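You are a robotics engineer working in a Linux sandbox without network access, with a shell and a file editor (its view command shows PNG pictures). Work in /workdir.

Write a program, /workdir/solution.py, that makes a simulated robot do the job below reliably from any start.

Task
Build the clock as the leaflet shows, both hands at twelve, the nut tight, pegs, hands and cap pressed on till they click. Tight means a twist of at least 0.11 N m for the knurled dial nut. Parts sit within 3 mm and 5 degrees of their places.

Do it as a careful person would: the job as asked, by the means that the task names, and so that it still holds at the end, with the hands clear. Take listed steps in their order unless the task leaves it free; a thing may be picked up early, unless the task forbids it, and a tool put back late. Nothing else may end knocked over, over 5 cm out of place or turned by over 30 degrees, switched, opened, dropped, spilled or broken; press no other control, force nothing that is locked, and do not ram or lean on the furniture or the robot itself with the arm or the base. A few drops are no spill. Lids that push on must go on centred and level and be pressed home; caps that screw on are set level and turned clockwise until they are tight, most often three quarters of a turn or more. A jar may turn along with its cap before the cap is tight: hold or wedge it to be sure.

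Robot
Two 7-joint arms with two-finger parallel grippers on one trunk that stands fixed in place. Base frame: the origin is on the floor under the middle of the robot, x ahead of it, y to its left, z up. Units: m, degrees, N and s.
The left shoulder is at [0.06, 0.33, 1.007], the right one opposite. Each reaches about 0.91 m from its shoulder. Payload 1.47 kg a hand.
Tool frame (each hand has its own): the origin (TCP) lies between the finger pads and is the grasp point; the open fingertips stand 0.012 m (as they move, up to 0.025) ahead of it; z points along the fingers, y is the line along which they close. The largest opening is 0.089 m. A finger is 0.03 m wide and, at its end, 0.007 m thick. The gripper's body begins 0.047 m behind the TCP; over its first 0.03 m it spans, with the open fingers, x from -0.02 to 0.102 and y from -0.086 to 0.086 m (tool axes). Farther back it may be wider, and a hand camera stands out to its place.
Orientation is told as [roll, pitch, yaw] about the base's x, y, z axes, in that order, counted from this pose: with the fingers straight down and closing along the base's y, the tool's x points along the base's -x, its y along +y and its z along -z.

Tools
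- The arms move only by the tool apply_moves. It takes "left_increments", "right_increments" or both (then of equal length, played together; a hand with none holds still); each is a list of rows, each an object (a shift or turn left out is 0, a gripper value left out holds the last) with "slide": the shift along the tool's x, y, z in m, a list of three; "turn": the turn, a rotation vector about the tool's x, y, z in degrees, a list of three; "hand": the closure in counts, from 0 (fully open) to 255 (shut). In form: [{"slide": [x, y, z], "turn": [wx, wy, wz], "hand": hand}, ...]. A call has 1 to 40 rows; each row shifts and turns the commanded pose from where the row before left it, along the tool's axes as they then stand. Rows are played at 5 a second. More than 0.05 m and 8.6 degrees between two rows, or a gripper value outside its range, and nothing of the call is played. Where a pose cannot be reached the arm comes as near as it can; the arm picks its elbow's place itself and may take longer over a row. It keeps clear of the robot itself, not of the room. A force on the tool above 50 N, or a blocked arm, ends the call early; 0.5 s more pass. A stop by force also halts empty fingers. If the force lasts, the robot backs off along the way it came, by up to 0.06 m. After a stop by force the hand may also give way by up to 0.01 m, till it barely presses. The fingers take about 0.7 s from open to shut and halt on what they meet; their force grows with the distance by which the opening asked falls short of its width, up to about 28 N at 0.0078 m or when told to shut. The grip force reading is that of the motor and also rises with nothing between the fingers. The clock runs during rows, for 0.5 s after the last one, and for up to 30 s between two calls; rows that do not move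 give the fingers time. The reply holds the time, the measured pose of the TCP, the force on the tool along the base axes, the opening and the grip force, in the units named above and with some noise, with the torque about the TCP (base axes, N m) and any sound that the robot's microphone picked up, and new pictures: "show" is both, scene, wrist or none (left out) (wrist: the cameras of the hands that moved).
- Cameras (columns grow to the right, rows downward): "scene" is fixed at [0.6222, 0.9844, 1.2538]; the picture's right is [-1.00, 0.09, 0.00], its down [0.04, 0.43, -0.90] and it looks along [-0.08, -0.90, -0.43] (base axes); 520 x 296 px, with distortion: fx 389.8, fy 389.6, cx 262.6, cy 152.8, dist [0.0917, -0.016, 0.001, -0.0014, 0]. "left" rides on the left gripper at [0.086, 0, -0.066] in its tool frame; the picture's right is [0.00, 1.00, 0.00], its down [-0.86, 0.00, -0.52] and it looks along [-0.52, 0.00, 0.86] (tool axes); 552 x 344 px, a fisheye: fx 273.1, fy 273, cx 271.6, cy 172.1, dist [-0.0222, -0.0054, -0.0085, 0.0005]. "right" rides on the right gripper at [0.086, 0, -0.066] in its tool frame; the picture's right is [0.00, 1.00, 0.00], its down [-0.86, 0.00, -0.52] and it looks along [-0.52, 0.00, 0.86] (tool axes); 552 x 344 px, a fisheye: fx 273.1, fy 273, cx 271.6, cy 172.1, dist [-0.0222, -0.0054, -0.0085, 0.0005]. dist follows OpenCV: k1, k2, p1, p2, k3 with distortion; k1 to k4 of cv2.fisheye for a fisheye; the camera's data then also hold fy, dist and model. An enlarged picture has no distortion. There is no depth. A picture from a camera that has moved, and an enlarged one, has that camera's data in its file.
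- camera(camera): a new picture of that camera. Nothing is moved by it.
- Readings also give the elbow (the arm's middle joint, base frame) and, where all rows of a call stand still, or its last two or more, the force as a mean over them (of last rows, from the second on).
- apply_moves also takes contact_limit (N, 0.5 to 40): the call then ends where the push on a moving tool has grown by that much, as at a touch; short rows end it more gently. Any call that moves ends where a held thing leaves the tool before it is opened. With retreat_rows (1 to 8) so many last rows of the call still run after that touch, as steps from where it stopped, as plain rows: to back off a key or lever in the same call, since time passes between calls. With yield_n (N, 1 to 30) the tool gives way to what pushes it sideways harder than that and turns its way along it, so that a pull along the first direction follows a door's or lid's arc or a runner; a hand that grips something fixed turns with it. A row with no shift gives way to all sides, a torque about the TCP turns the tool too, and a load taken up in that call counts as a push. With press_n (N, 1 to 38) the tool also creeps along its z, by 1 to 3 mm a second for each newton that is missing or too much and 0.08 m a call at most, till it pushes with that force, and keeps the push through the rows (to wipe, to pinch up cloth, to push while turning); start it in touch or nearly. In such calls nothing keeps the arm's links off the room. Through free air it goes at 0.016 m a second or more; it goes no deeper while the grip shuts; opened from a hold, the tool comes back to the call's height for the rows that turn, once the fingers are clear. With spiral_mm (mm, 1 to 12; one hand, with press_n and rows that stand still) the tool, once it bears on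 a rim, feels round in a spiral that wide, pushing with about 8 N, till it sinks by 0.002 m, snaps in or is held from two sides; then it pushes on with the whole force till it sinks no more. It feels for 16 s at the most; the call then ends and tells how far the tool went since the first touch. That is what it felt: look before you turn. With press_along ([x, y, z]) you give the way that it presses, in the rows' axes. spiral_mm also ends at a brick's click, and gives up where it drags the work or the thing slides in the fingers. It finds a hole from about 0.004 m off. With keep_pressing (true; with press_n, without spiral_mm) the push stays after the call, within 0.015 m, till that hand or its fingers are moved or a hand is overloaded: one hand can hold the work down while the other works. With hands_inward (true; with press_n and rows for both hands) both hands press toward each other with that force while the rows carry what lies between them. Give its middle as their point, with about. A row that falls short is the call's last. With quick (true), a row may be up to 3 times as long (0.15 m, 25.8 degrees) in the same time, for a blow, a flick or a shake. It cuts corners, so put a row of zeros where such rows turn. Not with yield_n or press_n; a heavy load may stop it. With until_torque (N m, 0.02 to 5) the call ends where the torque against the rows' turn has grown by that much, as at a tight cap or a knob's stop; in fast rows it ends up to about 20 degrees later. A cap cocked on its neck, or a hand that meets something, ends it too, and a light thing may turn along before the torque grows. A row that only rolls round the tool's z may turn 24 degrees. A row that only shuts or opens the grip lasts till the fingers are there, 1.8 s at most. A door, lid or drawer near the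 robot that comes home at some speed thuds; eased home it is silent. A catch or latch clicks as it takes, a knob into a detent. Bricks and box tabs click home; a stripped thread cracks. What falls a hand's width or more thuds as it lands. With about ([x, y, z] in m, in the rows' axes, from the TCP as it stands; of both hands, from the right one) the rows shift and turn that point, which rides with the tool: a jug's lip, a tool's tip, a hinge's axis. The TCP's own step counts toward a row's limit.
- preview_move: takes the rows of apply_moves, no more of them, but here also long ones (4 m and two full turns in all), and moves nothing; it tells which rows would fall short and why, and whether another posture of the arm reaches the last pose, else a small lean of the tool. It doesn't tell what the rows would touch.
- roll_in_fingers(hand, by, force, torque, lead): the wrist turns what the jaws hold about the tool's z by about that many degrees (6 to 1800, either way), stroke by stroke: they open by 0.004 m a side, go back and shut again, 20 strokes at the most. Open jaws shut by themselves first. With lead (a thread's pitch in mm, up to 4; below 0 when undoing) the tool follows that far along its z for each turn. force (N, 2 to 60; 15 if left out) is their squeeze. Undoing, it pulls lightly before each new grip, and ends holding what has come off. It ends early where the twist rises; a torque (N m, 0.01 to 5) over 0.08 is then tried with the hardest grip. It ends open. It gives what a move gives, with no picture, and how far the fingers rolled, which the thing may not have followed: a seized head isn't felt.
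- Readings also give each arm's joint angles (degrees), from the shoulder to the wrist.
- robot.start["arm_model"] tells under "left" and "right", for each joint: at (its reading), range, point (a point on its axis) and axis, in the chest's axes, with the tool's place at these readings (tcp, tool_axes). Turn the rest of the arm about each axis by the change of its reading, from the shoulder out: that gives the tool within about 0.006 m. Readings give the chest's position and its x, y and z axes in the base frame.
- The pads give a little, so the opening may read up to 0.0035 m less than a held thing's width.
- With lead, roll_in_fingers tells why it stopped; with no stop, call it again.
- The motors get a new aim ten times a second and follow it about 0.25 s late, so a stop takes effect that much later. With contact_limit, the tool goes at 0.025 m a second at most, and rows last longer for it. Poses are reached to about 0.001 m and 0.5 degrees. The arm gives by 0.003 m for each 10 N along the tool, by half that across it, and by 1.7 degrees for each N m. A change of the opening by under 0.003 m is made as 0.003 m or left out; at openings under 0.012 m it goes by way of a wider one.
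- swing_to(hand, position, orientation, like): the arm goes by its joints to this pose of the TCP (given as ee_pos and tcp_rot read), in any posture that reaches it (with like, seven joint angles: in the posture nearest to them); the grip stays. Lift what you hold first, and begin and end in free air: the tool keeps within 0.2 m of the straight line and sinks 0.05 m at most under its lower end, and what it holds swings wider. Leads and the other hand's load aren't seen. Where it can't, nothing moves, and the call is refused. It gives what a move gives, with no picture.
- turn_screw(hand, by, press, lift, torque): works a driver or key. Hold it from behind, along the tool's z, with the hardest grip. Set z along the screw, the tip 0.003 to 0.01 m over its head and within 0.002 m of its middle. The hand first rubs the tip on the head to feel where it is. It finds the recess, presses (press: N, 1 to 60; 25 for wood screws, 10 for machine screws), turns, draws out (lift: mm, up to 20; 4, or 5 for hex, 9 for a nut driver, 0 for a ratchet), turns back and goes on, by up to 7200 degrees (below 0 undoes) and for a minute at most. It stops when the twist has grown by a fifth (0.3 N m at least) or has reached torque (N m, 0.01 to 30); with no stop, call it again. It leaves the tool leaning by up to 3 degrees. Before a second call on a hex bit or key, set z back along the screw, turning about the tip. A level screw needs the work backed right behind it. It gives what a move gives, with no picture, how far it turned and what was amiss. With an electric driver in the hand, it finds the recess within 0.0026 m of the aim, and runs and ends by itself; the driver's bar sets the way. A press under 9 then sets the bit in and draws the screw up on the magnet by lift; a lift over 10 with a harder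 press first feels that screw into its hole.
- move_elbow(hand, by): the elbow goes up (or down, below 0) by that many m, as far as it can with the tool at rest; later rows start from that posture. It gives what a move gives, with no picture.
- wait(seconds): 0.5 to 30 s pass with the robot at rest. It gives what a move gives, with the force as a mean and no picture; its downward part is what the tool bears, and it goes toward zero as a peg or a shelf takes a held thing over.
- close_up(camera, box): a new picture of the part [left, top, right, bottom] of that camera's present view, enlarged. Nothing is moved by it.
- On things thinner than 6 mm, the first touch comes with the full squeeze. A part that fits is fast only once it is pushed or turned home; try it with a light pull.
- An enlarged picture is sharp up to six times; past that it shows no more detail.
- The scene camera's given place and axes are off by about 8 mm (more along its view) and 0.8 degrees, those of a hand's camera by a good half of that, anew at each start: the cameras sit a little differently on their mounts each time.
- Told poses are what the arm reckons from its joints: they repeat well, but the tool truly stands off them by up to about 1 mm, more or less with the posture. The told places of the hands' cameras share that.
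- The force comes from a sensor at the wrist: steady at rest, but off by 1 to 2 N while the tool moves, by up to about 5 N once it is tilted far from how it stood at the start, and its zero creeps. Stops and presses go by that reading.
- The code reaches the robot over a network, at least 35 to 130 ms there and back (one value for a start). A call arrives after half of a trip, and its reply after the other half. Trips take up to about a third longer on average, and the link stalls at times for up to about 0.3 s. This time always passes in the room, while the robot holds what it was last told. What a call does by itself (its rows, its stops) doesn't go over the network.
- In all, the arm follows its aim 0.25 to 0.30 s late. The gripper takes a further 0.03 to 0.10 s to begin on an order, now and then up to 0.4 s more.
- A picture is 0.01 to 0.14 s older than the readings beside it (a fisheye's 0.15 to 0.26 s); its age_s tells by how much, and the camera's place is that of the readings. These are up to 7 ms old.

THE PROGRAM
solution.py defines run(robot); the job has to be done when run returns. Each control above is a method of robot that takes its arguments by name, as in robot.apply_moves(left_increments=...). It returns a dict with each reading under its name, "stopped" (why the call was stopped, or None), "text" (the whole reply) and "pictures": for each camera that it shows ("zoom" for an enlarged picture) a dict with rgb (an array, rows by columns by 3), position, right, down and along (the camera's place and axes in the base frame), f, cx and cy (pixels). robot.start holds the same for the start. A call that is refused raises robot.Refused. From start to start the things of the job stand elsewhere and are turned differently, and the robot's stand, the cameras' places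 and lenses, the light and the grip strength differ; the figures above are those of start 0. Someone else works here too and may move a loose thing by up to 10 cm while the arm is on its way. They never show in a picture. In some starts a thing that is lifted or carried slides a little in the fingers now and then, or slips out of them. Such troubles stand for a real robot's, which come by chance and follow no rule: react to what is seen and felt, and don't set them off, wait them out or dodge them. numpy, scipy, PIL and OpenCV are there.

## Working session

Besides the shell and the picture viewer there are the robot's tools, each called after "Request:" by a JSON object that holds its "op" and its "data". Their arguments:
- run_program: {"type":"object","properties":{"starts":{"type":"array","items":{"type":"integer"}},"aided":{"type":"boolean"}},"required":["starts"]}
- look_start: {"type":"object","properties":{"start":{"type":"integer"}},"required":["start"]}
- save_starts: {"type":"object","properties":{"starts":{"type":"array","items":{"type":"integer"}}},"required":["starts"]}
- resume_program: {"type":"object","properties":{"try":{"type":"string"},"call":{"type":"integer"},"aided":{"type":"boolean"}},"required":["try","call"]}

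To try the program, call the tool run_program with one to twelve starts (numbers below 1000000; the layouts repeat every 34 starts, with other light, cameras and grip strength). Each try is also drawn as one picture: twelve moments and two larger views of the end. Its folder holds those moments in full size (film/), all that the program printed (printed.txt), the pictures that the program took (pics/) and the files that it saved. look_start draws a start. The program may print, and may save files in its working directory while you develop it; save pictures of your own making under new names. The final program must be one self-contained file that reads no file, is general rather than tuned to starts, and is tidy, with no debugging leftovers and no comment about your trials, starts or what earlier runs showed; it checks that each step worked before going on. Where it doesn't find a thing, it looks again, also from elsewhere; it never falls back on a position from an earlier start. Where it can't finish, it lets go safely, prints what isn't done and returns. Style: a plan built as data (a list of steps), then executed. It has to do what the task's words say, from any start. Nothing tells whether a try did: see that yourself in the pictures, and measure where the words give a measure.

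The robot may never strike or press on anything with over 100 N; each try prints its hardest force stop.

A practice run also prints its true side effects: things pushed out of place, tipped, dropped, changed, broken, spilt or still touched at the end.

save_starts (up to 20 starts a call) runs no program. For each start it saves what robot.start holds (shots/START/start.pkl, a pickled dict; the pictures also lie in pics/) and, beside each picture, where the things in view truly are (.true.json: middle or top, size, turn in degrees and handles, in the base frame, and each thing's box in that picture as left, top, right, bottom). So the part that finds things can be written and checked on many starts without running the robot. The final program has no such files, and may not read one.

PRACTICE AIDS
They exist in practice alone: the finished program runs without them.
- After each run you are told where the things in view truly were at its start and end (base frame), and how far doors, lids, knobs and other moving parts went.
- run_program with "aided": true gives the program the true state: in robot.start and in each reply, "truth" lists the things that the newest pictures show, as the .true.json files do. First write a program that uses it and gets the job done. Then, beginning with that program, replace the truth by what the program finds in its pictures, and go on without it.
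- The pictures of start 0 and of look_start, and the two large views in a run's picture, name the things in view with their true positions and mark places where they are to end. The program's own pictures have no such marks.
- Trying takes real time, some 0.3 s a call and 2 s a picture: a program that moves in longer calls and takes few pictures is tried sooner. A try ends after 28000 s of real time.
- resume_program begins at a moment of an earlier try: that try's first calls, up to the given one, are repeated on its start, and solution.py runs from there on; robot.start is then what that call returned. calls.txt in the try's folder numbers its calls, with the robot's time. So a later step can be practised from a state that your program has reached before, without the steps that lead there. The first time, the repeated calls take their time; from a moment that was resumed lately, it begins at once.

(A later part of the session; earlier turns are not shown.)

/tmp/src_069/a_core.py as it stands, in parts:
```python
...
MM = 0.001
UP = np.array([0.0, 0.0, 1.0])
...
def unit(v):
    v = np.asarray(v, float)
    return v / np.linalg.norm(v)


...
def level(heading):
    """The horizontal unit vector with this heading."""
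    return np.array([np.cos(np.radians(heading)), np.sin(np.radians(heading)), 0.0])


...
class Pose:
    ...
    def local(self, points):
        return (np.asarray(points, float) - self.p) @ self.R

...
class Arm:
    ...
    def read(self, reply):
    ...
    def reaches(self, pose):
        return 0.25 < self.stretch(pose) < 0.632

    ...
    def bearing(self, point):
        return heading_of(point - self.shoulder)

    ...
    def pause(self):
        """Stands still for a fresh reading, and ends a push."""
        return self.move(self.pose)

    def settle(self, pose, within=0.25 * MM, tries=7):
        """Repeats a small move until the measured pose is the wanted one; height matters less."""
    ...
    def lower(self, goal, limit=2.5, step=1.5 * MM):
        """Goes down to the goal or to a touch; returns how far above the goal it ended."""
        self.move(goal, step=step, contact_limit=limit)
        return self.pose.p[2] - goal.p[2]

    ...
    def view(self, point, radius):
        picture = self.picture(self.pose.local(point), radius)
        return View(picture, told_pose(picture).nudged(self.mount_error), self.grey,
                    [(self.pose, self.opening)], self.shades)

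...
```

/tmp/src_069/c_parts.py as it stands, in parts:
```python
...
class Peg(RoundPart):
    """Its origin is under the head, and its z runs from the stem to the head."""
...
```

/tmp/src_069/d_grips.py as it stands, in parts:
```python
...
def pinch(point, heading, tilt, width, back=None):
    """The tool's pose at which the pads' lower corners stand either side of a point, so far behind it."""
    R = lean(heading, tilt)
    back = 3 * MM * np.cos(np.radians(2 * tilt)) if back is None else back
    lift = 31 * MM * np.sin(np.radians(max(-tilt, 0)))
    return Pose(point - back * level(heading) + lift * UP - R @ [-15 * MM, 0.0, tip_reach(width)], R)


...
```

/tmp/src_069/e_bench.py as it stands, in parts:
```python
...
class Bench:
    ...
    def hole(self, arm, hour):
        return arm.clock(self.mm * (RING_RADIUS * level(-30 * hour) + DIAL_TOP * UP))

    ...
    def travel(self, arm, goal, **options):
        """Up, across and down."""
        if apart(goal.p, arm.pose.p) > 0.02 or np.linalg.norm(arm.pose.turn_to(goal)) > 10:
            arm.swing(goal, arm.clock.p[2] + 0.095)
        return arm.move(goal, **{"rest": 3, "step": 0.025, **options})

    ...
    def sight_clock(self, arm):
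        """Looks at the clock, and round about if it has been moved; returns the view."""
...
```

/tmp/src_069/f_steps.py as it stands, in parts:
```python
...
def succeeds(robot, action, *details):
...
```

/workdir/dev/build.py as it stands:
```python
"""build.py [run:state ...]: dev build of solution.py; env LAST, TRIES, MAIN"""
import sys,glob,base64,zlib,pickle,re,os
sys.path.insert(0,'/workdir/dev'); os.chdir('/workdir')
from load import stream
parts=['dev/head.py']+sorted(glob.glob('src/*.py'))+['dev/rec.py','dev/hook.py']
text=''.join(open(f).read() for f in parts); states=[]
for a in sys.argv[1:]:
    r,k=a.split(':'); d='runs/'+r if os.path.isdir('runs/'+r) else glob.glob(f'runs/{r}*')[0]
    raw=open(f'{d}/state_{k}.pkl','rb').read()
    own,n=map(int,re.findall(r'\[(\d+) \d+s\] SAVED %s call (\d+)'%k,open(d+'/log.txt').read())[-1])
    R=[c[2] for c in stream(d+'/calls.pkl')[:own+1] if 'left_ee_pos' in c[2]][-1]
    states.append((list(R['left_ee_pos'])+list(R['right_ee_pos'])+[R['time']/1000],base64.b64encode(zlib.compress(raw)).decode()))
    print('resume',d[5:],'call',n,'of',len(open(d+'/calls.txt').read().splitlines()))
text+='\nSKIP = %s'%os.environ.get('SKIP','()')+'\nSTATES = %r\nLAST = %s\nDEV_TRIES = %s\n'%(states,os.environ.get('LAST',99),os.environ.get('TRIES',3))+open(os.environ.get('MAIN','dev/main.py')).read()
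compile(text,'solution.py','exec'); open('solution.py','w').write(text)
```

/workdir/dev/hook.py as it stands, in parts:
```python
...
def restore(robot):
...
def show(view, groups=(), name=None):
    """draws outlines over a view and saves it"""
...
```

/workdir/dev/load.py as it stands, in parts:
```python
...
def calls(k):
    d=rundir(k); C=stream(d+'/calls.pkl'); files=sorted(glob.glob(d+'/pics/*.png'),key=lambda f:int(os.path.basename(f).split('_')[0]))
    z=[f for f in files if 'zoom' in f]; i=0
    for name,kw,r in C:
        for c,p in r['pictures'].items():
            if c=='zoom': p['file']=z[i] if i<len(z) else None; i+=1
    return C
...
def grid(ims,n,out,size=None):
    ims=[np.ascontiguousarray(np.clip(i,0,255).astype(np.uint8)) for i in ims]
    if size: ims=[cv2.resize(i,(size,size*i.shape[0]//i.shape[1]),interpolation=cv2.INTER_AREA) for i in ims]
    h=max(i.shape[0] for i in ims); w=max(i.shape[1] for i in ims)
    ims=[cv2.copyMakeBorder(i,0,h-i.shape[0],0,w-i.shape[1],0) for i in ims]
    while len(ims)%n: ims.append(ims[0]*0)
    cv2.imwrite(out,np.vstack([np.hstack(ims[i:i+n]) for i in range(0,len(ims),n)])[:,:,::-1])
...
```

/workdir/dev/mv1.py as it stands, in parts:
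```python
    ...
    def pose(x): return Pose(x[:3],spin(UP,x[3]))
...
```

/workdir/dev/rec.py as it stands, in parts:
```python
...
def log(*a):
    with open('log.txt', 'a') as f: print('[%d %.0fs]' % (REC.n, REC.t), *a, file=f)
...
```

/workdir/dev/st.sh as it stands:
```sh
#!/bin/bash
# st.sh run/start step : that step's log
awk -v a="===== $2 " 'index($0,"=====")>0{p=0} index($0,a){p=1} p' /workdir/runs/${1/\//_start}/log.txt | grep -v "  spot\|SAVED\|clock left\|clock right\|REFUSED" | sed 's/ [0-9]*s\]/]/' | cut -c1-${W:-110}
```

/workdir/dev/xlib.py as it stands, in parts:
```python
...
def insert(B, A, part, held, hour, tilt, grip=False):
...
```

```bash
cd /workdir && sed -n 396,570p src/a_core.py
```

```text
        options = []
        for roll, bend in ((0, 1.0), (1.3, 0.8), (-1.3, 0.8), (0, -0.3)):
            seed = np.array([np.radians(bearing), 0.5, 0, 1.4, roll, bend,
                             np.clip(wrist - roll, -2.9, 2.9)])
            joints, miss = self.solve(goal, seed * self.sense)
            options.append((1000 * miss + 0.3 * abs(joints[4]) + abs(joints[2]), joints))
        return np.degrees(min(options, key=lambda option: option[0])[1])


class Arm:
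    """One arm with its gripper and its camera."""

    def __init__(self, robot, side):
        self.robot, self.side = robot, side
        self.linkage = Linkage(robot.start, side)
        self.shoulder = self.linkage.points[0]
        self.grip, self.clicked, self.clicked_under_load = None, False, False
        self.read(robot.start)
        self.lens = {key: robot.start["pictures"][side][key] for key in ("f", "cx", "cy", "dist")}
        self.frame_size = np.array(robot.start["pictures"][side]["rgb"].shape[1::-1])
        self.told_mounts = [self.pose.inverse() @ told_pose(robot.start["pictures"][side])]
        self.mount_error, self.grey, self.shades = np.zeros(6), np.ones(3), dict(PALETTE)

    def read(self, reply):
        if self.side + "_ee_pos" in reply:
            get = lambda name: np.array(reply[f"{self.side}_{name}"], float)
            turn = Rotation.from_euler("xyz", get("tcp_rot"), degrees=True).as_matrix()
            self.pose = Pose(get("ee_pos"), turn @ FINGERS_DOWN)
            self.force, self.moment = get("force"), get("moment")
            self.opening, self.squeeze = float(get("opening")), float(get("grasp_force"))
            self.joints = get("joint angles")
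        self.clicked |= "snap" in reply["text"] or "click" in reply["text"]
        return reply

    # -- reach

    def stretch(self, pose):
        """The distance from the shoulder to the wrist; the straight arm measures 0.649 m."""
        z = pose.R[:, 2]
        d = pose.p - 0.247 * z - self.shoulder
        return np.hypot(d @ z, np.linalg.norm(d - (d @ z) * z) - 0.076)

    def reaches(self, pose):
        return 0.25 < self.stretch(pose) < 0.632

    def can_take(self, pose):
        """Whether the joints allow the pose; slower to tell than the reach."""
        tool = self.linkage.forward(np.radians(self.linkage.posture(pose)))[0]
        return np.linalg.norm(tool.p - pose.p) < MM and np.linalg.norm(tool.turn_to(pose)) < 0.5

    def bearing(self, point):
        return heading_of(point - self.shoulder)

    # -- motion

    def swing(self, goal, floor):
        """Goes by the joints, elbow up, to a pose over the goal, with the hand above the floor all the way."""
        boxes = hand_boxes(self.opening)
        for spare in np.arange(0.01, 0.2, 0.02):
            if lowest(self.pose, boxes) < floor + spare - 0.005:
                self.shift((floor + spare - lowest(self.pose, boxes)) * UP, step=0.025, rest=0)
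            end = goal + max(0.0, floor + spare - lowest(goal, boxes)) * UP
            joints = self.linkage.posture(end)
            if all(lowest(self.linkage.forward(np.radians(angles))[0], boxes) > floor - 0.005
                   for angles in np.linspace(self.joints, joints, 12)):
                break
        stride = 160
        for _ in range(10):
            strides = np.ceil(np.abs(joints - self.joints).max() / stride)
            try:
                if strides <= 1:
                    return self.swing_to(end, joints)
                nearer = self.joints + (joints - self.joints) / strides
                self.swing_to(self.linkage.forward(np.radians(nearer))[0], nearer)
                stride = 160
            except self.robot.Refused:                 # a sharply bent wrist has to unfold a little first
                stride = 25
        raise Trouble(f"the {self.side} arm finds no way")

    def swing_to(self, pose, joints):
        turn = Rotation.from_matrix(pose.R @ FINGERS_DOWN).as_euler("xyz", degrees=True)
        return self.checked(self.robot.swing_to(hand=self.side, position=pose.p.tolist(),
                                                orientation=turn.tolist(), like=joints.tolist()))

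    def rows(self, poses, step, sweep):
        rows, last = [], self.pose
        for pose in poses:
            shift, turn = pose.p - last.p, last.turn_to(pose)
            count = int(max(1, np.ceil(np.linalg.norm(shift) / step),
                            np.ceil(np.linalg.norm(turn) / sweep)))
            axes = last.R
            for _ in range(count):
                rows.append({"slide": (shift @ axes / count).tolist(), "turn": (turn / count).tolist()})
                axes = axes @ Rotation.from_rotvec(turn / count, degrees=True).as_matrix()
            last = pose
        return rows

    def checked(self, reply, may_stop=False):
        self.read(reply)
        if "out of reach" in reply["text"]:
            raise Trouble(f"the {self.side} arm falls short")
        if reply["stopped"] and not (may_stop and "asked" in reply["stopped"]):
            raise Trouble(reply["stopped"])
        return reply

    def play(self, rows, **options):
        for first in range(0, len(rows), 40):
            reply = self.robot.apply_moves(**{self.side + "_increments": rows[first:first + 40]}, **options)
            if self.checked(reply, may_stop=bool(options))["stopped"]:
                break
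        return reply

    def move(self, *poses, step=0.04, sweep=8.0, opening=None, rest=1, **options):
        """Goes through the poses in straight lines and returns the reply."""
        rows = self.rows(poses, step, sweep) + [{"slide": [0, 0, 0]} for _ in range(rest)]
        if opening is not None:
            rows[0]["hand"] = self.counts(opening)
        return self.play(rows, **options)

    def shift(self, by, **options):
        return self.move(self.pose + by, **options)

    def pause(self):
        """Stands still for a fresh reading, and ends a push."""
        return self.move(self.pose)

    def settle(self, pose, within=0.25 * MM, tries=7):
        """Repeats a small move until the measured pose is the wanted one; height matters less."""
        for count in range(tries):
            miss = (pose.p - self.pose.p) * [1, 1, 0.5]
            if (np.linalg.norm(miss) < within * (1 + 0.1 * count)
                    and np.linalg.norm(self.pose.turn_to(pose)) < 0.45):
                break
            share = 0.6 if np.linalg.norm(miss) < MM else 1.0
            turn = np.radians(self.pose.turn_to(pose))
            self.move(self.pose.nudged(share * np.r_[self.pose.local(pose.p), turn]), step=0.005)

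    def lower(self, goal, limit=2.5, step=1.5 * MM):
        """Goes down to the goal or to a touch; returns how far above the goal it ended."""
        self.move(goal, step=step, contact_limit=limit)
        return self.pose.p[2] - goal.p[2]

    def rise(self, height):
        self.move(self.pose + min(height, 0.015) * UP, self.pose + height * UP, step=0.01)

    def give(self, load):
        """How far the aim must lie beyond the tool for it to push straight down with this load (N)."""
        return -load * MM * (UP + 0.44 * level(self.bearing(self.pose.p)))

    def press(self, most, travel, point):
        """Pushes down in steps until a click, keeping a point of the tool from wandering; returns its way down."""
        start, spot, idle, pushed = self.pose.p, self.pose(point), self.force, np.zeros(3)
        for _ in range(24):
            load, moved = self.force - idle, self.pose(point) - spot
            trace(round(load[2]), round(-1000 * moved[2], 1))
            if self.clicked or load[2] > most or -moved[2] > travel or np.linalg.norm(moved[:2]) > 3 * MM:
                break
            if np.linalg.norm(pushed - moved) > 0.03:
                if most > 30:
                    self.bear_down(most - 3, pushed)
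                break
            step = self.give(3.0) + (0.3 * load * MM - 0.6 * moved) * [1, 1, 0]
            self.shift(step, step=1.5 * MM)
            pushed += step
        log('press', traced(), mm3(moved), self.clicked)
        self.clicked_under_load = self.clicked
        with suppress(Trouble):                        # a part that sits fast may hold the hand back
            self.shift(self.pose.p - start - pushed, step=6 * MM)
        return -moved[2]

    def bear_down(self, load, way):
        """The rest of a push in one go; a far-stretched arm gives so much that the call ends as blocked."""
        with suppress(Trouble):
            self.move(self.pose, rest=12, press_n=load, press_along=(unit(way) @ self.pose.R).tolist())
        log('bore down', self.clicked, self.force)
```

Request:
{"op": "run_program", "data": {"starts": [29]}}

```text
start 29: the program ran to its end; ended at 2220 s after 1631 calls; force stops 0; side effects: none; picture: runs/070_start29/film.png
truly, at the start (base frame, m): clock case middle [0.74, -0.03, 0.746], turned -83.0 degrees; clock movement middle [0.615, 0.277, 0.762], turned -102.0 degrees; printed clock dial middle [0.761, 0.321, 0.77], turned -102.0 degrees; rubber washer middle [0.622, 0.361, 0.745], turned -102.0 degrees; brass washer middle [0.637, 0.429, 0.745], turned -102.0 degrees; teal hour peg middle [0.614, -0.294, 0.748], turned -90.0 degrees; teal hour peg middle [0.626, -0.362, 0.742], turned 36.0 degrees; orange hour peg middle [0.665, -0.294, 0.748], turned -90.0 degrees; teal hour peg middle [0.666, -0.202, 0.748], turned -90.0 degrees; teal hour peg middle [0.651, -0.149, 0.736], turned 35.0 degrees; orange hour peg middle [0.7, -0.188, 0.747], turned -91.0 degrees; teal hour peg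 middle [0.665, -0.248, 0.748], turned -90.0 degrees; teal hour peg middle [0.665, -0.341, 0.748], turned -90.0 degrees; orange hour peg middle [0.686, -0.382, 0.742], turned 34.0 degrees; teal hour peg middle [0.693, -0.267, 0.742], turned 13.0 degrees; teal hour peg middle [0.716, -0.295, 0.748], turned -90.0 degrees
truly, at the end (base frame, m): clock case middle [0.73, -0.03, 0.746], turned -82.0 degrees; clock movement middle [0.718, -0.031, 0.763], turned -82.0 degrees; printed clock dial middle [0.712, -0.033, 0.755], turned -82.0 degrees; rubber washer middle [0.713, -0.032, 0.753], turned -130.0 degrees; brass washer middle [0.712, -0.032, 0.758], turned -133.0 degrees; teal hour peg middle [0.691, -0.087, 0.756], turned -70.0 degrees; teal hour peg middle [0.676, 0.015, 0.757], turned -11.0 degrees; orange hour peg middle [0.721, -0.091, 0.756], turned -80.0 degrees; teal hour peg middle [0.759, 0.005, 0.756], turned -51.0 degrees; teal hour peg middle [0.735, 0.023, 0.756], turned -15.0 degrees; orange hour peg middle [0.704, 0.027, 0.756], turned 148.0 degrees; teal hour peg middle [0.657, -0.01, 0.756], turned -68.0 degrees; teal hour peg middle [0.768, -0.054, 0.756], turned -55.0 degrees; orange hour peg middle [0.654, -0.041, 0.756], turned -17.0 degrees; teal hour peg middle [0.666, -0.069, 0.756], turned -19.0 degrees; teal hour peg middle [0.749, -0.079, 0.756], turned -73.0 degrees
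  trouble: stopped (left hand): the held thing left the tool; the commanded pose is now the measured one
  trouble: the orange peg has not clicked
  trouble: stopped in row 3 (right hand): the held thing left the tool; the commanded pose is now the measured one
  trouble: the teal peg is not in the fingers
  trouble: stopped in row 8 (right hand): the held thing left the tool; the commanded pose is now the measured one
built
```

```bash
cd /workdir; cp /tmp/final_069.py solution.py; grep -h "=====\|\] press\|TROUBLE\|fingertips\|bore" runs/070_start29/log.txt | cut -c1-220; W=200 dev/st.sh 070/29 4 | grep -v "spot\|pin"
```

```text
[0 0s] ===== 0 find the case cpu 0
[54 58s] ===== 1 look over the pegs cpu 4
[60 66s] ===== 2 clear the table round the case cpu 5
[66 74s] ===== 3 put the movement in the case cpu 7
[122 142s] ===== 4 put the rubber washer on the shaft cpu 10
[147 176s] TROUBLE stopped (left hand): the held thing left the tool; the commanded pose is now the measured one
[182 225s] ===== 5 put the dial on cpu 12
[232 304s] ===== 6 press an orange peg in at 12 cpu 15
[280 365s] press 0:-0 3:-0 4:0.2 6:0.8 9:1.6 9:4.2 11:4.3 13:5.1 16:5.3 17:5.8 19:6.3 22:6.4 24:6.8 [0.2, -0.4, -6.8] False
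[294 384s] fingertips tilt 22 height 2.4
[305 401s] bore down False [-0.7  0.1  4.7]
[305 401s] press 0:-0 2:0.1 5:-0.2 8:0 10:0 13:0.2 15:0.4 17:0.7 19:0.8 21:1.2 24:1.3 [0.0, 0.0, -1.3] False
[307 405s] TROUBLE the orange peg has not clicked
[319 420s] fingertips tilt 22 height 2.5
[331 439s] bore down True [-1.8 -0.2  4.1]
[331 439s] press 0:-0 3:0 6:0.1 8:0.2 10:0.3 13:0.5 15:1.3 17:1.6 20:1.7 21:1.9 23:2 26:2.1 [0.2, -0.6, -2.1] True
[337 445s] ===== 7 press an orange peg in at 3 cpu 17
[378 497s] press 0:-0 3:-0.1 5:0.7 6:3.1 8:3.8 11:4.3 14:5.3 16:6.2 15:9.7 [-0.7, -0.7, -9.7] True
[386 505s] ===== 8 press an orange peg in at 6 cpu 19
[447 588s] press 0:-0 3:0.1 5:0.6 6:3.4 8:3.4 11:4.4 13:4.9 15:5.7 18:6.7 17:10.1 [-2.2, 0.1, -10.1] True
[455 596s] ===== 9 press an orange peg in at 9 cpu 20
[547 726s] press 0:-0 2:-0 5:0.5 7:1.5 8:3.6 10:4 12:4.4 15:5.7 17:6.2 16:10.4 [-0.4, 1.6, -10.4] True
[555 734s] ===== 10 press a teal peg in at 1 cpu 23
[580 765s] TROUBLE stopped in row 3 (right hand): the held thing left the tool; the commanded pose is now the measured one
[627 822s] press 0:-0 3:0 5:1 6:3 8:3.7 11:4.4 12:4.8 11:9.3 [-0.8, 0.1, -9.3] True
[635 830s] ===== 11 press a teal peg in at 2 cpu 26
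[679 889s] press 0:-0 3:0.4 4:0.8 6:1.4 8:2.2 9:4.8 12:4.8 15:5.2 18:5.4 20:5.7 22:6.2 24:7.1 20:12.6 [-1.5, -0.4, -12.6] True
[687 897s] ===== 12 press a teal peg in at 4 cpu 28
[730 951s] press 0:-0 3:0 3:2.2 6:2.8 9:3.5 12:4.4 14:5.1 12:8.6 [-0.4, -0.2, -8.6] True
[738 960s] ===== 13 press a teal peg in at 5 cpu 30
[832 1095s] press 0:-0 3:0.1 4:0.5 6:1.6 7:3.8 9:3.8 13:4.2 15:4.9 17:5.1 20:5.9 18:9.7 [-0.7, -0.1, -9.7] True
[840 1104s] ===== 14 press a teal peg in at 7 cpu 33
[888 1164s] press 0:-0 3:1 5:1.5 7:2.2 8:2.7 10:4.7 13:5 15:5.8 19:6.2 21:6.3 24:6.8 24:8.1 22:13 [-1.9, -0.3, -13.0] True
[896 1173s] ===== 15 press a teal peg in at 8 cpu 35
[959 1256s] press 0:-0 3:0.5 5:1.1 5:3.2 8:3.8 10:4.4 13:5.1 16:5.6 14:9 [-0.6, 0.2, -9.0] True
[967 1265s] ===== 16 press a teal peg in at 10 cpu 37
[1046 1373s] press 0:-0 3:-0 5:0.3 4:3.2 9:3.4 11:3.7 14:4.2 16:4.9 17:5.1 15:9.3 [-0.3, 0.2, -9.3] True
[1054 1381s] ===== 17 press a teal peg in at 11 cpu 39
[1078 1412s] TROUBLE the teal peg is not in the fingers
[1082 1417s] TROUBLE stopped in row 8 (right hand): the held thing left the tool; the commanded pose is now the measured one
[1136 1480s] press 0:-0 2:-0.1 4:0.7 7:1.9 7:4 9:4.4 12:5 14:5.5 16:5.8 18:6.2 16:10.2 [-1.0, -0.4, -10.2] True
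[1144 1490s] ===== 18 put the brass washer on the shaft cpu 42
[1184 1544s] ===== 19 screw the nut tight cpu 43
[1454 2007s] ===== 20 press the hour hand on at twelve cpu 47
[1493 2059s] press 0:-0 2:0.2 5:0.3 7:1.3 [-0.3, -0.2, -1.3] True
[1501 2067s] ===== 21 press the minute hand on at twelve cpu 51
[1563 2142s] press 0:-0 3:0.1 6:0.2 9:0.2 12:0.2 13:1.1 [-0.1, 0.2, -1.1] True
[1571 2151s] ===== 22 press the cap on cpu 54
[1616 2208s] press 0:-0 3:0.1 6:0.3 9:0.3 11:0.4 14:0.4 17:0.4 20:0.4 21:1.6 [-0.4, 0.0, -1.6] True
[122] ===== 4 put the rubber washer on the shaft cpu 10
[136] inspect rubber washer ([622.4, 361.3, 743.3], [-1.5, 0.1, 0.5]) tilt 2 0.87 15.7
[139] close [0.1, -0.4, 0.0] 1.0 w 23.6 cost 0.00 ([-13.2, 0.0, 23.3], [163.9, 3.0, 68.1])
[143] picked [0.0, 0.0, 0.1] w 20.5 [0.3 0.1 0.1] 0.9
[144] weight [0.  0.1 0. ]
[147] TROUBLE stopped (left hand): the held thing left the tool; the commanded pose is now the measured one
[155] sits ([0.0, 0.0, 0.0], [0.0, 0.0, 0.0]) 0.0 0.2
[158] shaft [0.5, -0.4, 0.0] 0.67
[163] feel [0.0, 0.0, 0.0] [0.0, -0.2, -1.3] through 8.8
[170] sits ([0.3, -0.5, 12.8], [0.0, 0.0, 0.1]) 0.34 38.1
[176] ram 6 [1.0, 1.0, -1.6]
[182] sits ([0.2, -0.5, 0.4], [0.0, 0.0, 0.0]) 1.0 25.5
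```

```bash
cd /workdir && python - <<'E'
import sys; sys.path.insert(0,'dev')
from load import *
C=calls('070_start29')
for i in list(range(268,283))+list(range(293,308))+list(range(318,334)):
    n,kw,r=C[i]
    if 'right_ee_pos' not in r: continue
    rows=kw.get('right_increments',[])
    s=np.sum([x.get('slide',[0,0,0]) for x in rows],axis=0)*1000 if rows else ''
    print(i,np.round(s,1),r['right_ee_pos'],r['right_tcp_rot'][1],r['right_force'],r['right_joint angles'] if i in(280,304,330) else '',round(r['time'],1),(r['stopped'] or '')[:200],r.get('heard',''))
print(C[305][2]['text'][:600])
E
cat dev/x20.py | head -60
```

```text
268 [-6.1  0.3 12.1] [0.7817, -0.025, 0.7988] 26.5 [1.1, 0.6, 1.0]  348.2 stopped in row 7 (right hand): the force on the tool changed by as much as was asked; the commanded pose now lies on the row's line, as far along as the tool got 
269 [-2.5  0.   2.1] [0.7815, -0.0251, 0.7988] 26.7 [1.1, 0.9, 4.0]  349.6  
270 [-2.4 -0.1  2.1] [0.7812, -0.0252, 0.7986] 27.0 [2.8, 1.4, 5.4]  350.9  
271 [-1.9 -0.   2.4] [0.7808, -0.0255, 0.798] 27.3 [3.1, 1.5, 7.3]  352.3  
272 [-1.7 -0.1  2.5] [0.7808, -0.0253, 0.7972] 27.3 [2.2, 1.2, 9.7]  353.7  
273 [-1.9  0.   2.4] [0.7804, -0.0256, 0.7946] 27.5 [2.6, 1.4, 9.7]  355.1  
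274 [-1.6 -0.1  2.5] [0.7805, -0.0256, 0.7945] 27.5 [1.3, 0.8, 11.9]  356.5  
275 [-2.1 -0.1  2.3] [0.7816, -0.0255, 0.7937] 27.7 [1.6, 0.9, 14.3]  357.9  
276 [-2.6 -0.3  2. ] [0.7811, -0.0257, 0.7935] 28.1 [2.8, 0.9, 16.7]  359.3  
277 [-2.2 -0.1  2.2] [0.7811, -0.0256, 0.793] 28.4 [3.5, 0.9, 18.3]  360.6  
278 [-2.1 -0.   2.3] [0.781, -0.0257, 0.7925] 28.5 [3.5, 1.0, 20.4]  362.0  
279 [-2.1 -0.1  2.3] [0.7809, -0.0256, 0.7924] 28.6 [2.1, 0.4, 22.9]  363.4  
280 [-2.5 -0.   2.1] [0.7807, -0.0258, 0.792] 28.8 [2.3, 0.6, 25.0] [22.2, 58.5, 1.0, 68.6, -1.8, 24.2, 1.0] 364.8  
281 [ 21.8   1.2 -21.4] [0.7805, -0.0255, 0.7929] 26.4 [-0.2, 1.0, 3.0]  366.8  
282 [0 0 0] [0.7811, -0.0264, 0.7919] 26.4 [0.9, 0.5, 0.4]  368.0  
293 [-0.1 -0.3  0.3] [0.7841, -0.0241, 0.8098] 21.9 [0.2, 0.1, 0.6]  380.8  
294 [-6.5 -0.5 16. ] [0.7841, -0.0233, 0.7979] 22.4 [0.9, 0.3, 1.2]  383.6 stopped in row 11 (right hand): the force on the tool changed by as much as was asked; the commanded pose now lies on the row's line, as far along as the tool got 
295 [-2.4 -0.   2.3] [0.7837, -0.0234, 0.7978] 22.6 [1.2, 1.0, 3.7]  385.0  
296 [-2.  -0.1  2.4] [0.7833, -0.0239, 0.7981] 22.7 [1.4, 1.2, 6.4]  386.4  
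297 [-1.7 -0.2  2.5] [0.7833, -0.0238, 0.7979] 22.8 [0.1, -0.1, 9.1]  387.8  
298 [-2.2  0.1  2.3] [0.7832, -0.0238, 0.7979] 23.0 [0.4, 0.2, 11.3]  389.2  
299 [-2.1  0.   2.4] [0.7831, -0.0239, 0.7978] 23.3 [0.8, 0.3, 13.8]  390.6  
300 [-2.   0.   2.4] [0.7828, -0.0237, 0.7976] 23.5 [1.1, 0.0, 16.4]  391.9  
301 [-1.9  0.3  2.4] [0.783, -0.0235, 0.7973] 23.7 [1.3, 0.4, 18.2]  393.3  
302 [-2.1  0.3  2.4] [0.7831, -0.0235, 0.7972] 23.9 [1.6, 1.0, 20.3]  394.7  
303 [-2.   0.1  2.4] [0.7836, -0.0237, 0.7968] 24.2 [2.4, 1.6, 22.5]  396.1  
304 [-2.1 -0.2  2.4] [0.7832, -0.0238, 0.7967] 24.5 [3.0, 1.2, 25.0] [21.7, 61.1, 2.0, 60.5, -2.0, 34.0, 0.7] 397.5  
305 [0. 0. 0.] [0.7828, -0.0243, 0.7977] 25.6 [-0.7, 0.1, 4.7]  401.2 stopped in row 13 (right hand): the arm was blocked; the commanded pose is now the measured one 
306 [ 20.    0.  -23.4] [0.7908, -0.0209, 0.8252] 25.6 [0.4, 0.3, 0.4]  403.1  
307 [ 17.3  -0.3 -36.1] [0.7906, -0.0212, 0.8645] 25.5 [0.9, -0.1, 0.7]  404.9  
318 [-6.4  0.  16.8] [0.784, -0.0239, 0.8093] 22.1 [0.3, 0.2, 0.6]  417.3  
319 [-6.7  0.1 15.4] [0.7836, -0.0243, 0.798] 22.1 [0.5, 0.0, 1.1]  419.9 stopped in row 10 (right hand): the force on the tool changed by as much as was asked; the commanded pose now lies on the row's line, as far along as the tool got 
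320 [-2.4 -0.   2.3] [0.7828, -0.0248, 0.798] 22.3 [1.3, 0.8, 3.9]  421.3  
321 [-1.6 -0.2  2.6] [0.7827, -0.0248, 0.7979] 22.4 [0.5, -0.2, 6.7]  422.7  
322 [-1.9 -0.   2.5] [0.7826, -0.0248, 0.7978] 22.6 [0.1, -0.2, 9.2]  424.1  
323 [-2.  -0.1  2.4] [0.7827, -0.0248, 0.7977] 22.8 [0.2, -0.3, 11.1]  425.5  
324 [-2.1 -0.   2.4] [0.7825, -0.0248, 0.7976] 23.1 [0.7, -0.5, 13.8]  426.9  
325 [-2.   0.1  2.4] [0.7823, -0.0249, 0.7968] 23.3 [0.9, -0.1, 16.4]  428.2  
326 [-1.8  0.   2.5] [0.783, -0.0249, 0.7965] 23.5 [1.6, -0.3, 18.1]  429.6  
327 [-2.1 -0.   2.4] [0.7826, -0.025, 0.7964] 23.7 [2.1, 0.0, 20.6]  431.0  
328 [-1.8  0.   2.5] [0.7831, -0.0251, 0.7962] 23.9 [2.2, 0.5, 21.7]  432.4  
329 [-2.  -0.3  2.4] [0.783, -0.0252, 0.7961] 24.1 [2.5, 0.2, 24.5]  433.8  
330 [-1.9 -0.2  2.4] [0.7827, -0.0252, 0.796] 24.4 [1.9, -0.5, 27.5] [22.8, 61.0, 0.2, 60.7, -0.5, 34.0, 0.2] 435.1  
331 [0. 0. 0.] [0.7821, -0.025, 0.7937] 25.1 [-1.8, -0.2, 4.1]  438.8 stopped in row 13 (right hand): the arm was blocked; the commanded pose is now the measured one snap
332 [ 19.3   0.9 -22.7] [0.7912, -0.0225, 0.8205] 25.2 [0.4, 0.0, 0.7]  440.6  
333 [ 17.    0.1 -36.2] [0.7909, -0.023, 0.8607] 25.2 [0.8, 0.2, 0.5]  442.4  
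time: 401.2
left_ee_pos: [0.4598, 0.4803, 1.0064]
left_tcp_rot: [0.2, 24.8, 179.8]
left_force: [0.6, 0.2, -0.5]
left_mean force: [0.57, -0.03, -0.41]
left_moment: [-0.02, 0.04, 0.01]
left_opening: 0.044
left_grasp_force: 0.1
left_joint angles: [-23.1, -25.1, -1.1, 142.8, 15.0, 40.6, -34.0]
left_elbow: [-0.011, 0.301, 1.2949]
right_ee_pos: [0.7828, -0.0243, 0.7977]
right_tcp_rot: [-0.4, 25.6, -157.1]
right_force: [-0.7, 0.1, 4.7]
right_mean force: [3.94, 1.79, 33.09]
right_moment: [-0.07, 0.21, 0.01]
right_opening: 0.0
right_grasp_force: 22.6
right_joint angles: [21.6, 60.0, 2.0, 62.8, -2.1, 31
def run(robot):
    restore(robot); B = Bench(REC)
    try:
        arm = B.right; B.calibrate_arm(arm)
        top = B.on_clock(arm, CASE_TOP).p + 66 * B.mm * level(heading_of(arm.clock.R[:, 0]) + 15)
        for mode in ('steps then n', 'n'):
            for tilt in range(10, 60, 3):
                goal = pinch(top, arm.bearing(top), tilt, 0, back=0.5 * MM)
                if arm.reaches(goal + -0.025 * UP): break
            B.travel(arm, goal + 0.02 * UP, opening=0)
            arm.lower(goal + -3 * MM * UP)
            idle, point = arm.force, goal.local(top); spot = arm.pose(point); pushed = np.zeros(3)
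            for _ in range(8 if mode != 'n' else 0):
                load, moved = arm.force - idle, arm.pose(point) - spot
                step = arm.give(3.0) + (0.3 * load * MM - 0.6 * moved) * [1, 1, 0]
                arm.shift(step, step=1.5 * MM); pushed += step
            way = unit(pushed) if mode != 'n' else way
            print(mode, tilt, mm3(pushed), np.round(arm.force - idle, 1), mm3(arm.pose(point) - spot))
            for force in (30, 34):
                r = REC.apply_moves(right_increments=[{"slide": [0, 0, 0]}] * 20, press_n=force, press_along=(way @ arm.pose.R).tolist(), keep_pressing=force == 34)
                arm.read(r)
                print(' ', force, np.round(arm.force - idle, 1), mm3(arm.pose(point) - spot), r['stopped'], r['text'].split('chest axes')[1][70:300])
                arm.pause(); print('   after', np.round(arm.force - idle, 1), mm3(arm.pose(point) - spot))
            succeeds(REC, arm.rise, 0.06)
            print('   up', np.round(arm.force - idle, 1), mm3(arm.pose(point) - spot))
    except Exception:
        print('CRASH', traceback.format_exc()[-600:])
```

```bash
cd /workdir && cat > dev/q34.py <<'E'
import re,glob,collections,numpy as np
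H=collections.defaultdict(list); S=collections.defaultdict(dict)
for f in sorted(glob.glob('/workdir/runs/06[6-8]_start*/log.txt')+glob.glob('/workdir/runs/07*/log.txt')):
    name=f.split('/')[-2]; k=None; most=0
    for l in open(f):
        m=re.search(r'===== (\d+)',l)
        if m: k=int(m.group(1)); most=0
        if '] press' in l:
            F=[int(x) for x in re.findall(r'(-?\d+):',l.split('press')[1])]; most=max(most,max(F)); S[name][k]=most
        if 'bore down' in l: most=35
for n,d in S.items():
    for k,v in d.items(): H[k].append(v)
for k in sorted(H): print(k,np.percentile(H[k],[0,10,50,90,100]),sorted(H[k])[-6:])
for n in list(S)[:14]: print(n,list(S[n].values()))
E
python dev/q34.py; grep -h "bore down" runs/06[6-8]*/log.txt; grep -A3 "fingertips" runs/068_start212/log.txt | cut -c1-200
```

```text
6 [10. 13. 21. 35. 35.] [28, 35, 35, 35, 35, 35]
7 [11. 13. 19. 25. 28.] [24, 25, 25, 26, 28, 28]
8 [10.  13.  18.  23.4 25. ] [23, 23, 24, 24, 24, 25]
9 [13. 15. 20. 24. 27.] [24, 24, 24, 26, 26, 27]
10 [10. 12. 20. 24. 26.] [24, 24, 24, 25, 25, 26]
11 [11.  16.  20.  23.4 26. ] [23, 23, 24, 24, 25, 26]
12 [11. 13. 19. 24. 27.] [24, 24, 24, 25, 26, 27]
13 [12.  14.  18.  23.4 25. ] [23, 23, 24, 24, 25, 25]
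14 [13.  14.6 19.  24.  30. ] [24, 24, 24, 25, 27, 30]
15 [11.  13.  20.  25.4 26. ] [25, 25, 26, 26, 26, 26]
16 [ 9. 13. 18. 23. 24.] [22, 23, 23, 23, 24, 24]
17 [10. 14. 19. 24. 25.] [23, 24, 24, 25, 25, 25]
20 [ 2.  5. 10. 13. 14.] [13, 13, 13, 13, 14, 14]
21 [ 5.   5.4  9.  12.  14. ] [12, 12, 12, 13, 13, 14]
22 [10.  11.3 16.  21.7 25. ] [21, 21, 22, 24, 24, 25]
066_start172 [22, 20, 21, 21, 13, 19, 14, 20, 27, 19, 23, 19, 13, 10, 14]
066_start173 [35, 12, 17, 22, 11, 22, 16, 17, 16, 16, 14, 23, 10, 8, 17]
066_start174 [24, 23, 14, 23, 26, 19, 18, 13, 22, 22, 19, 10, 8, 8, 18]
066_start175 [18, 17, 21, 26, 22, 21, 24, 15, 16, 20, 13, 19, 10, 9, 12]
066_start176 [13, 25, 17, 14, 18, 19, 13, 12, 18, 24, 20, 22, 5, 5, 15]
066_start177 [24, 19, 17, 18, 17, 21, 15, 14, 23, 17, 15, 18, 9, 9]
066_start178 [21, 17, 18, 21, 22, 20, 20, 16, 14, 20, 14, 13, 7, 13, 15]
066_start179 [18, 14, 12, 26, 16, 18, 20, 23, 17, 11, 13, 17, 7, 14, 19]
066_start180 [35, 28, 24, 24, 24, 23, 17, 21, 20, 17, 18, 21, 8, 9, 13]
066_start181 [22, 12, 19, 21, 19, 23, 13, 16, 24, 16, 22, 22, 11, 11, 16]
066_start182 [25, 26, 12, 21, 21, 16, 17, 24, 24, 17, 12, 17, 13, 12, 18]
066_start183 [25, 22, 23, 27, 20, 17, 20, 18, 23, 19, 21, 21, 12, 7, 17]
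067_start177 [26, 19, 15, 19, 22, 16, 20, 16, 13, 13, 14, 18]
067_start184 [21, 14, 23, 20, 15, 20, 24, 25, 17, 22, 16, 23, 5, 12, 15]
[300 424s] bore down True [-2.9  0.3  4.5]
[342 490s] bore down False [-1.3 -1.2  3.3]
[369 532s] bore down True [-4.3 -1.7  6.2]
[348 488s] bore down True [-1.9 -0.5  3.8]
[321 469s] bore down True [-2.5 -0.1  3.9]
[408 566s] fingertips tilt 10 height 2.9
[414 574s] press 0:-0 3:0.1 6:0.3 9:0.4 13:0.3 14:0.9 18:1.5 [-0.8, -2.9, -1.5] False
[416 577s] TROUBLE the orange peg has not clicked
[424 586s] clock right [-0.4, -0.2, 0.0] 2.58
--
[429 594s] fingertips tilt 10 height 2.8
[437 605s] press 0:-0 3:0.1 6:0.2 9:0.3 13:0.4 15:0.5 18:1.5 20:1.7 21:5.1 [0.0, -2.0, -5.1] True
[443 612s] clock right [-0.1, 0.1, 0.0] 2.58
[444 612s] sits ([-0.9, 0.8, 8.9], [-0.0, 0.0, 0.1]) 0.64 25.8
```

```bash
cd /workdir && cat dev/hook.py dev/main.py | head -90
```

```text
def save(job, name):
    with open('state_%s.pkl' % name, 'wb') as f: pickle.dump((REC.n + REC.n0, job), f)
    log('SAVED', name, 'call', REC.n + REC.n0)
def restore(robot):
    global REC
    if not STATES or robot.start.get('time', 1) < 0.5:
        REC = Recorder(robot); REC.n0 = 0; return None
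    REC = Recorder(robot)
    R = robot.start if 'left_ee_pos' in robot.start else REC.wait(seconds=0.5)
    STATE = min(STATES, key=lambda s: np.linalg.norm(np.r_[R['left_ee_pos'], R['right_ee_pos'], R['time'] / 1000] - s[0]))[1]
    n, job = pickle.loads(zlib.decompress(base64.b64decode(STATE))); REC.n0 = n
    job[0].__dict__.setdefault('dial', None)
    return job
def mm3(v): return (np.round(np.asarray(v) * 1000, 1) + 0.0).tolist()
def note(arm, what, reply=None):
    log(what, 'p', mm3(arm.pose.p), 'F', arm.force.tolist(), 'w %.1f' % (arm.opening * 1000), *([[l.split('; the commanded')[0][:170] for l in said(reply) if not l.startswith('stops so')]] if reply else []))
def show(view, groups=(), name=None):
    """draws outlines over a view and saves it"""
    im = np.clip(view.rgb, 0, 255).astype(np.uint8).copy()
    for pieces in groups:
        ends, sh, n = outline(view, pieces, 4.0)
        for p in view.pixels(between(pieces, ends, sh)):
            x, y = np.round(p).astype(int)
            if 0 < x < im.shape[1] and 0 <= y < im.shape[0]: im[y, x] = 255; im[y, x - 1] = 0
    cv2.imwrite('d%04d_%s.jpg' % (REC.n + REC.n0, name), im[:, :, ::-1], [cv2.IMWRITE_JPEG_QUALITY, 92])
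def posed(part, pose): return [pose(part.mm * p) for p in part.pieces]
def pstr(pose): return mm3(pose.p), np.round(Rotation.from_matrix(pose.R).as_rotvec(degrees=True), 1).tolist()
_TR = []
def trace(*a): _TR.append(':'.join(str(float(x)).rstrip('0').rstrip('.') for x in a))
def traced():
    s = ' '.join(_TR); _TR.clear(); return s
def run(robot):
    job = restore(robot); B, first = job if job else (Bench(REC), 0)
    global TRIES
    TRIES = DEV_TRIES; ok = True; t0 = time.time()
    try:
        for i, (name, kind, *details) in list(enumerate(PLAN))[first:LAST]:
            if i in SKIP: continue
            log('=====', i, name, 'cpu %.0f' % time.process_time())
            if i > first: save((B, i), str(i))
            if not carry_out(REC, kind(B, *details)): print('FAILED', i, name); ok = False; break
        if ok and LAST < len(PLAN): save((B, LAST), str(LAST))
        else:
            for arm in B.arms: succeeds(REC, B.park, arm)
            if ok: print('built')
    except Exception:
        log(traceback.format_exc()); print('CRASH', traceback.format_exc()[-300:])
```

```bash
cd /workdir && cat > dev/x21.py <<'E'
def run(robot):
    B, _ = restore(robot)
    try:
        for arm in B.arms: arm.pause()
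        arm = B.right; B.pegs[12] = 'orange'; B.sight_clock(arm)
        top = B.hole(arm, 12) + Peg.height * B.mm * UP
        for tilt in range(10, 60, 3):
            goal = pinch(top, arm.bearing(top), tilt, 0, back=0.5 * MM)
            if arm.reaches(goal + -0.025 * UP): break
        B.travel(arm, goal + 0.03 * UP, opening=0)
        show(arm.view(top, 0.025), [], 'before')
        out = level(arm.bearing(top)); side = np.cross(UP, out); F = lambda v: np.round([v @ out, v @ side, v[2]], 1).tolist()
        for ratio, force in ((0.44, 20), (0.6, 20), (0.3, 20), (0.55, 26), (0.55, 30), (0.55, 34), (0.55, 38), (0.44, 38), (0.65, 38), (0.35, 38)):
            arm.settle(goal + 8 * MM * UP, 0.4 * MM, 3); idle = arm.force
            h = arm.lower(goal + -3 * MM * UP) - 3 * MM
            point = goal.local(top); spot = arm.pose(point); way = -unit(UP + ratio * out) @ arm.pose.R
            r = REC.apply_moves(right_increments=[{"slide": (way * 0.0003).tolist()}] * 24 + [{"slide": [0, 0, 0]}] * 4, press_n=force, press_along=way.tolist())
            arm.read(r)
            print(ratio, force, 'h %.1f' % (h * 1000), 'mean', F(np.array(r.get('right_mean force', idle)) - idle), 'end', F(arm.force - idle), F(1000 * (arm.pose(point) - spot)), (r['stopped'] or '')[:60], r.get('heard'))
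            succeeds(REC, arm.rise, 0.012)
            if r.get('heard'): break
        B.travel(arm, goal + 0.03 * UP, opening=0)
        show(arm.view(top, 0.025), [], 'after')
    except Exception:
        print('CRASH', traceback.format_exc()[-600:])
E
MAIN=dev/x21.py python dev/build.py 070_start29:6
```

```text
resume 070_start29 call 232 of 1626
```

Request:
{"op": "resume_program", "data": {"try": "069_start29", "call": 323}}

```text
start 29: the program ran to its end; ended at 563 s after 65 calls; force stops 0; side effects: none; picture: runs/071_start29/film.png
truly, at the start (base frame, m): clock case middle [0.74, -0.03, 0.746], turned -83.0 degrees; clock movement middle [0.615, 0.277, 0.762], turned -102.0 degrees; printed clock dial middle [0.761, 0.321, 0.77], turned -102.0 degrees; rubber washer middle [0.622, 0.361, 0.745], turned -102.0 degrees; brass washer middle [0.637, 0.429, 0.745], turned -102.0 degrees; teal hour peg middle [0.614, -0.294, 0.748], turned -90.0 degrees; teal hour peg middle [0.626, -0.362, 0.742], turned 36.0 degrees; orange hour peg middle [0.665, -0.294, 0.748], turned -90.0 degrees; teal hour peg middle [0.666, -0.202, 0.748], turned -90.0 degrees; teal hour peg middle [0.651, -0.149, 0.736], turned 35.0 degrees; orange hour peg middle [0.7, -0.188, 0.747], turned -91.0 degrees; teal hour peg middle [0.665, -0.248, 0.748], turned -90.0 degrees; teal hour peg middle [0.665, -0.341, 0.748], turned -90.0 degrees; orange hour peg middle [0.686, -0.382, 0.742], turned 34.0 degrees; teal hour peg middle [0.693, -0.267, 0.742], turned 13.0 degrees; teal hour peg middle [0.716, -0.295, 0.748], turned -90.0 degrees
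truly, at the end (base frame, m): clock case middle [0.734, -0.032, 0.746], turned -85.0 degrees; clock movement middle [0.721, -0.034, 0.763], turned -85.0 degrees; printed clock dial middle [0.715, -0.035, 0.755], turned -85.0 degrees; rubber washer middle [0.716, -0.034, 0.752], turned -133.0 degrees; brass washer middle [0.637, 0.429, 0.745], turned -102.0 degrees; teal hour peg middle [0.614, -0.294, 0.748], turned -91.0 degrees; teal hour peg middle [0.626, -0.362, 0.742], turned 36.0 degrees; orange hour peg middle [0.665, -0.294, 0.748], turned -91.0 degrees; teal hour peg middle [0.666, -0.202, 0.748], turned -90.0 degrees; teal hour peg middle [0.651, -0.149, 0.736], turned 35.0 degrees; orange hour peg middle [0.7, -0.188, 0.747], turned -91.0 degrees; teal hour peg middle [0.666, -0.248, 0.748], turned -91.0 degrees; teal hour peg middle [0.665, -0.341, 0.748], turned -91.0 degrees; orange hour peg middle [0.687, -0.382, 0.742], turned 34.0 degrees; teal hour peg middle [0.694, -0.267, 0.742], turned 13.0 degrees; teal hour peg middle [0.716, -0.295, 0.748], turned -91.0 degrees
0.44 20 h 2.7 mean [0.9, 0.2, 20.7] end [0.6, 0.5, 20.7] [-3.4, 0.0, -1.2]  None
0.6 20 h 2.8 mean [2.9, -1.0, 21.2] end [2.8, -1.0, 21.1] [-6.0, -0.1, -1.3]  None
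0.3 20 h 3.9 mean [-1.2, 0.6, 20.7] end [-1.7, 0.6, 20.5] [-1.9, 0.8, -2.7]  None
0.55 26 h 3.3 mean [2.9, 0.1, 27.8] end [-2.0, 0.1, 3.8] [-6.0, -0.6, -1.1] stopped in row 28 (right hand): the arm was blocked; the com None
0.55 30 h 3.5 mean [4.5, 0.3, 31.3] end [-0.5, 0.3, 2.7] [-5.6, -0.4, -0.4] stopped in row 28 (right hand): the arm was blocked; the com None
0.55 34 h 4.2 mean [5.1, -0.0, 35.2] end [-1.4, 0.5, 2.8] [-7.5, -1.0, -1.3] stopped in row 28 (right hand): the arm was blocked; the com None
0.55 38 h 4.6 mean [6.2, -0.9, 39.4] end [-1.1, 0.2, 2.6] [-9.0, -0.6, -2.0] stopped in row 28 (right hand): the arm was blocked; the com None
0.44 38 h 4.8 mean [6.1, -0.9, 38.2] end [-0.1, 0.1, 2.3] [-2.8, -0.2, -0.3] stopped in row 28 (right hand): the arm was blocked; the com None
0.65 38 h 3.9 mean [19.4, -1.5, 31.6] end [0.5, 0.1, 0.8] [-7.0, -0.8, -1.4] stopped in row 28 (right hand): the arm was blocked; the com None
0.35 38 h -2.7 mean [8.8, -0.3, 36.4] end [-2.4, 0.5, 4.0] [-0.2, -0.1, -8.7] stopped in row 28 (right hand): the arm was blocked (hand on None
```

```bash
cd /workdir && cp /tmp/final_069.py solution.py; python - <<'E'
import sys; sys.path.insert(0,'dev')
from load import *
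fs=sorted(glob.glob('runs/071_start29/d*_before.jpg')+glob.glob('runs/071_start29/d*_after.jpg'))+sorted(glob.glob('runs/070_start29/d*_hole.jpg'))[:1]
z=sorted(glob.glob('runs/069_start29/pics/*zoom*.png'),key=lambda f:int(os.path.basename(f).split('_')[0]))
n=sum('close_up' in l for l in open('runs/069_start29/calls.txt').readlines()[:269])
fs+=[z[n-1]]
grid([cv2.imread(f)[:,:,::-1] for f in fs],4,'v/a.png',450)
C=calls('071_start29'); print([c[2]['stopped'] for c in C if c[2].get('stopped') and 'hand on' in c[2]['stopped']])
E
```

```text
['stopped in row 28 (right hand): the arm was blocked (hand on something outside); the commanded pose is now the measured one']
```

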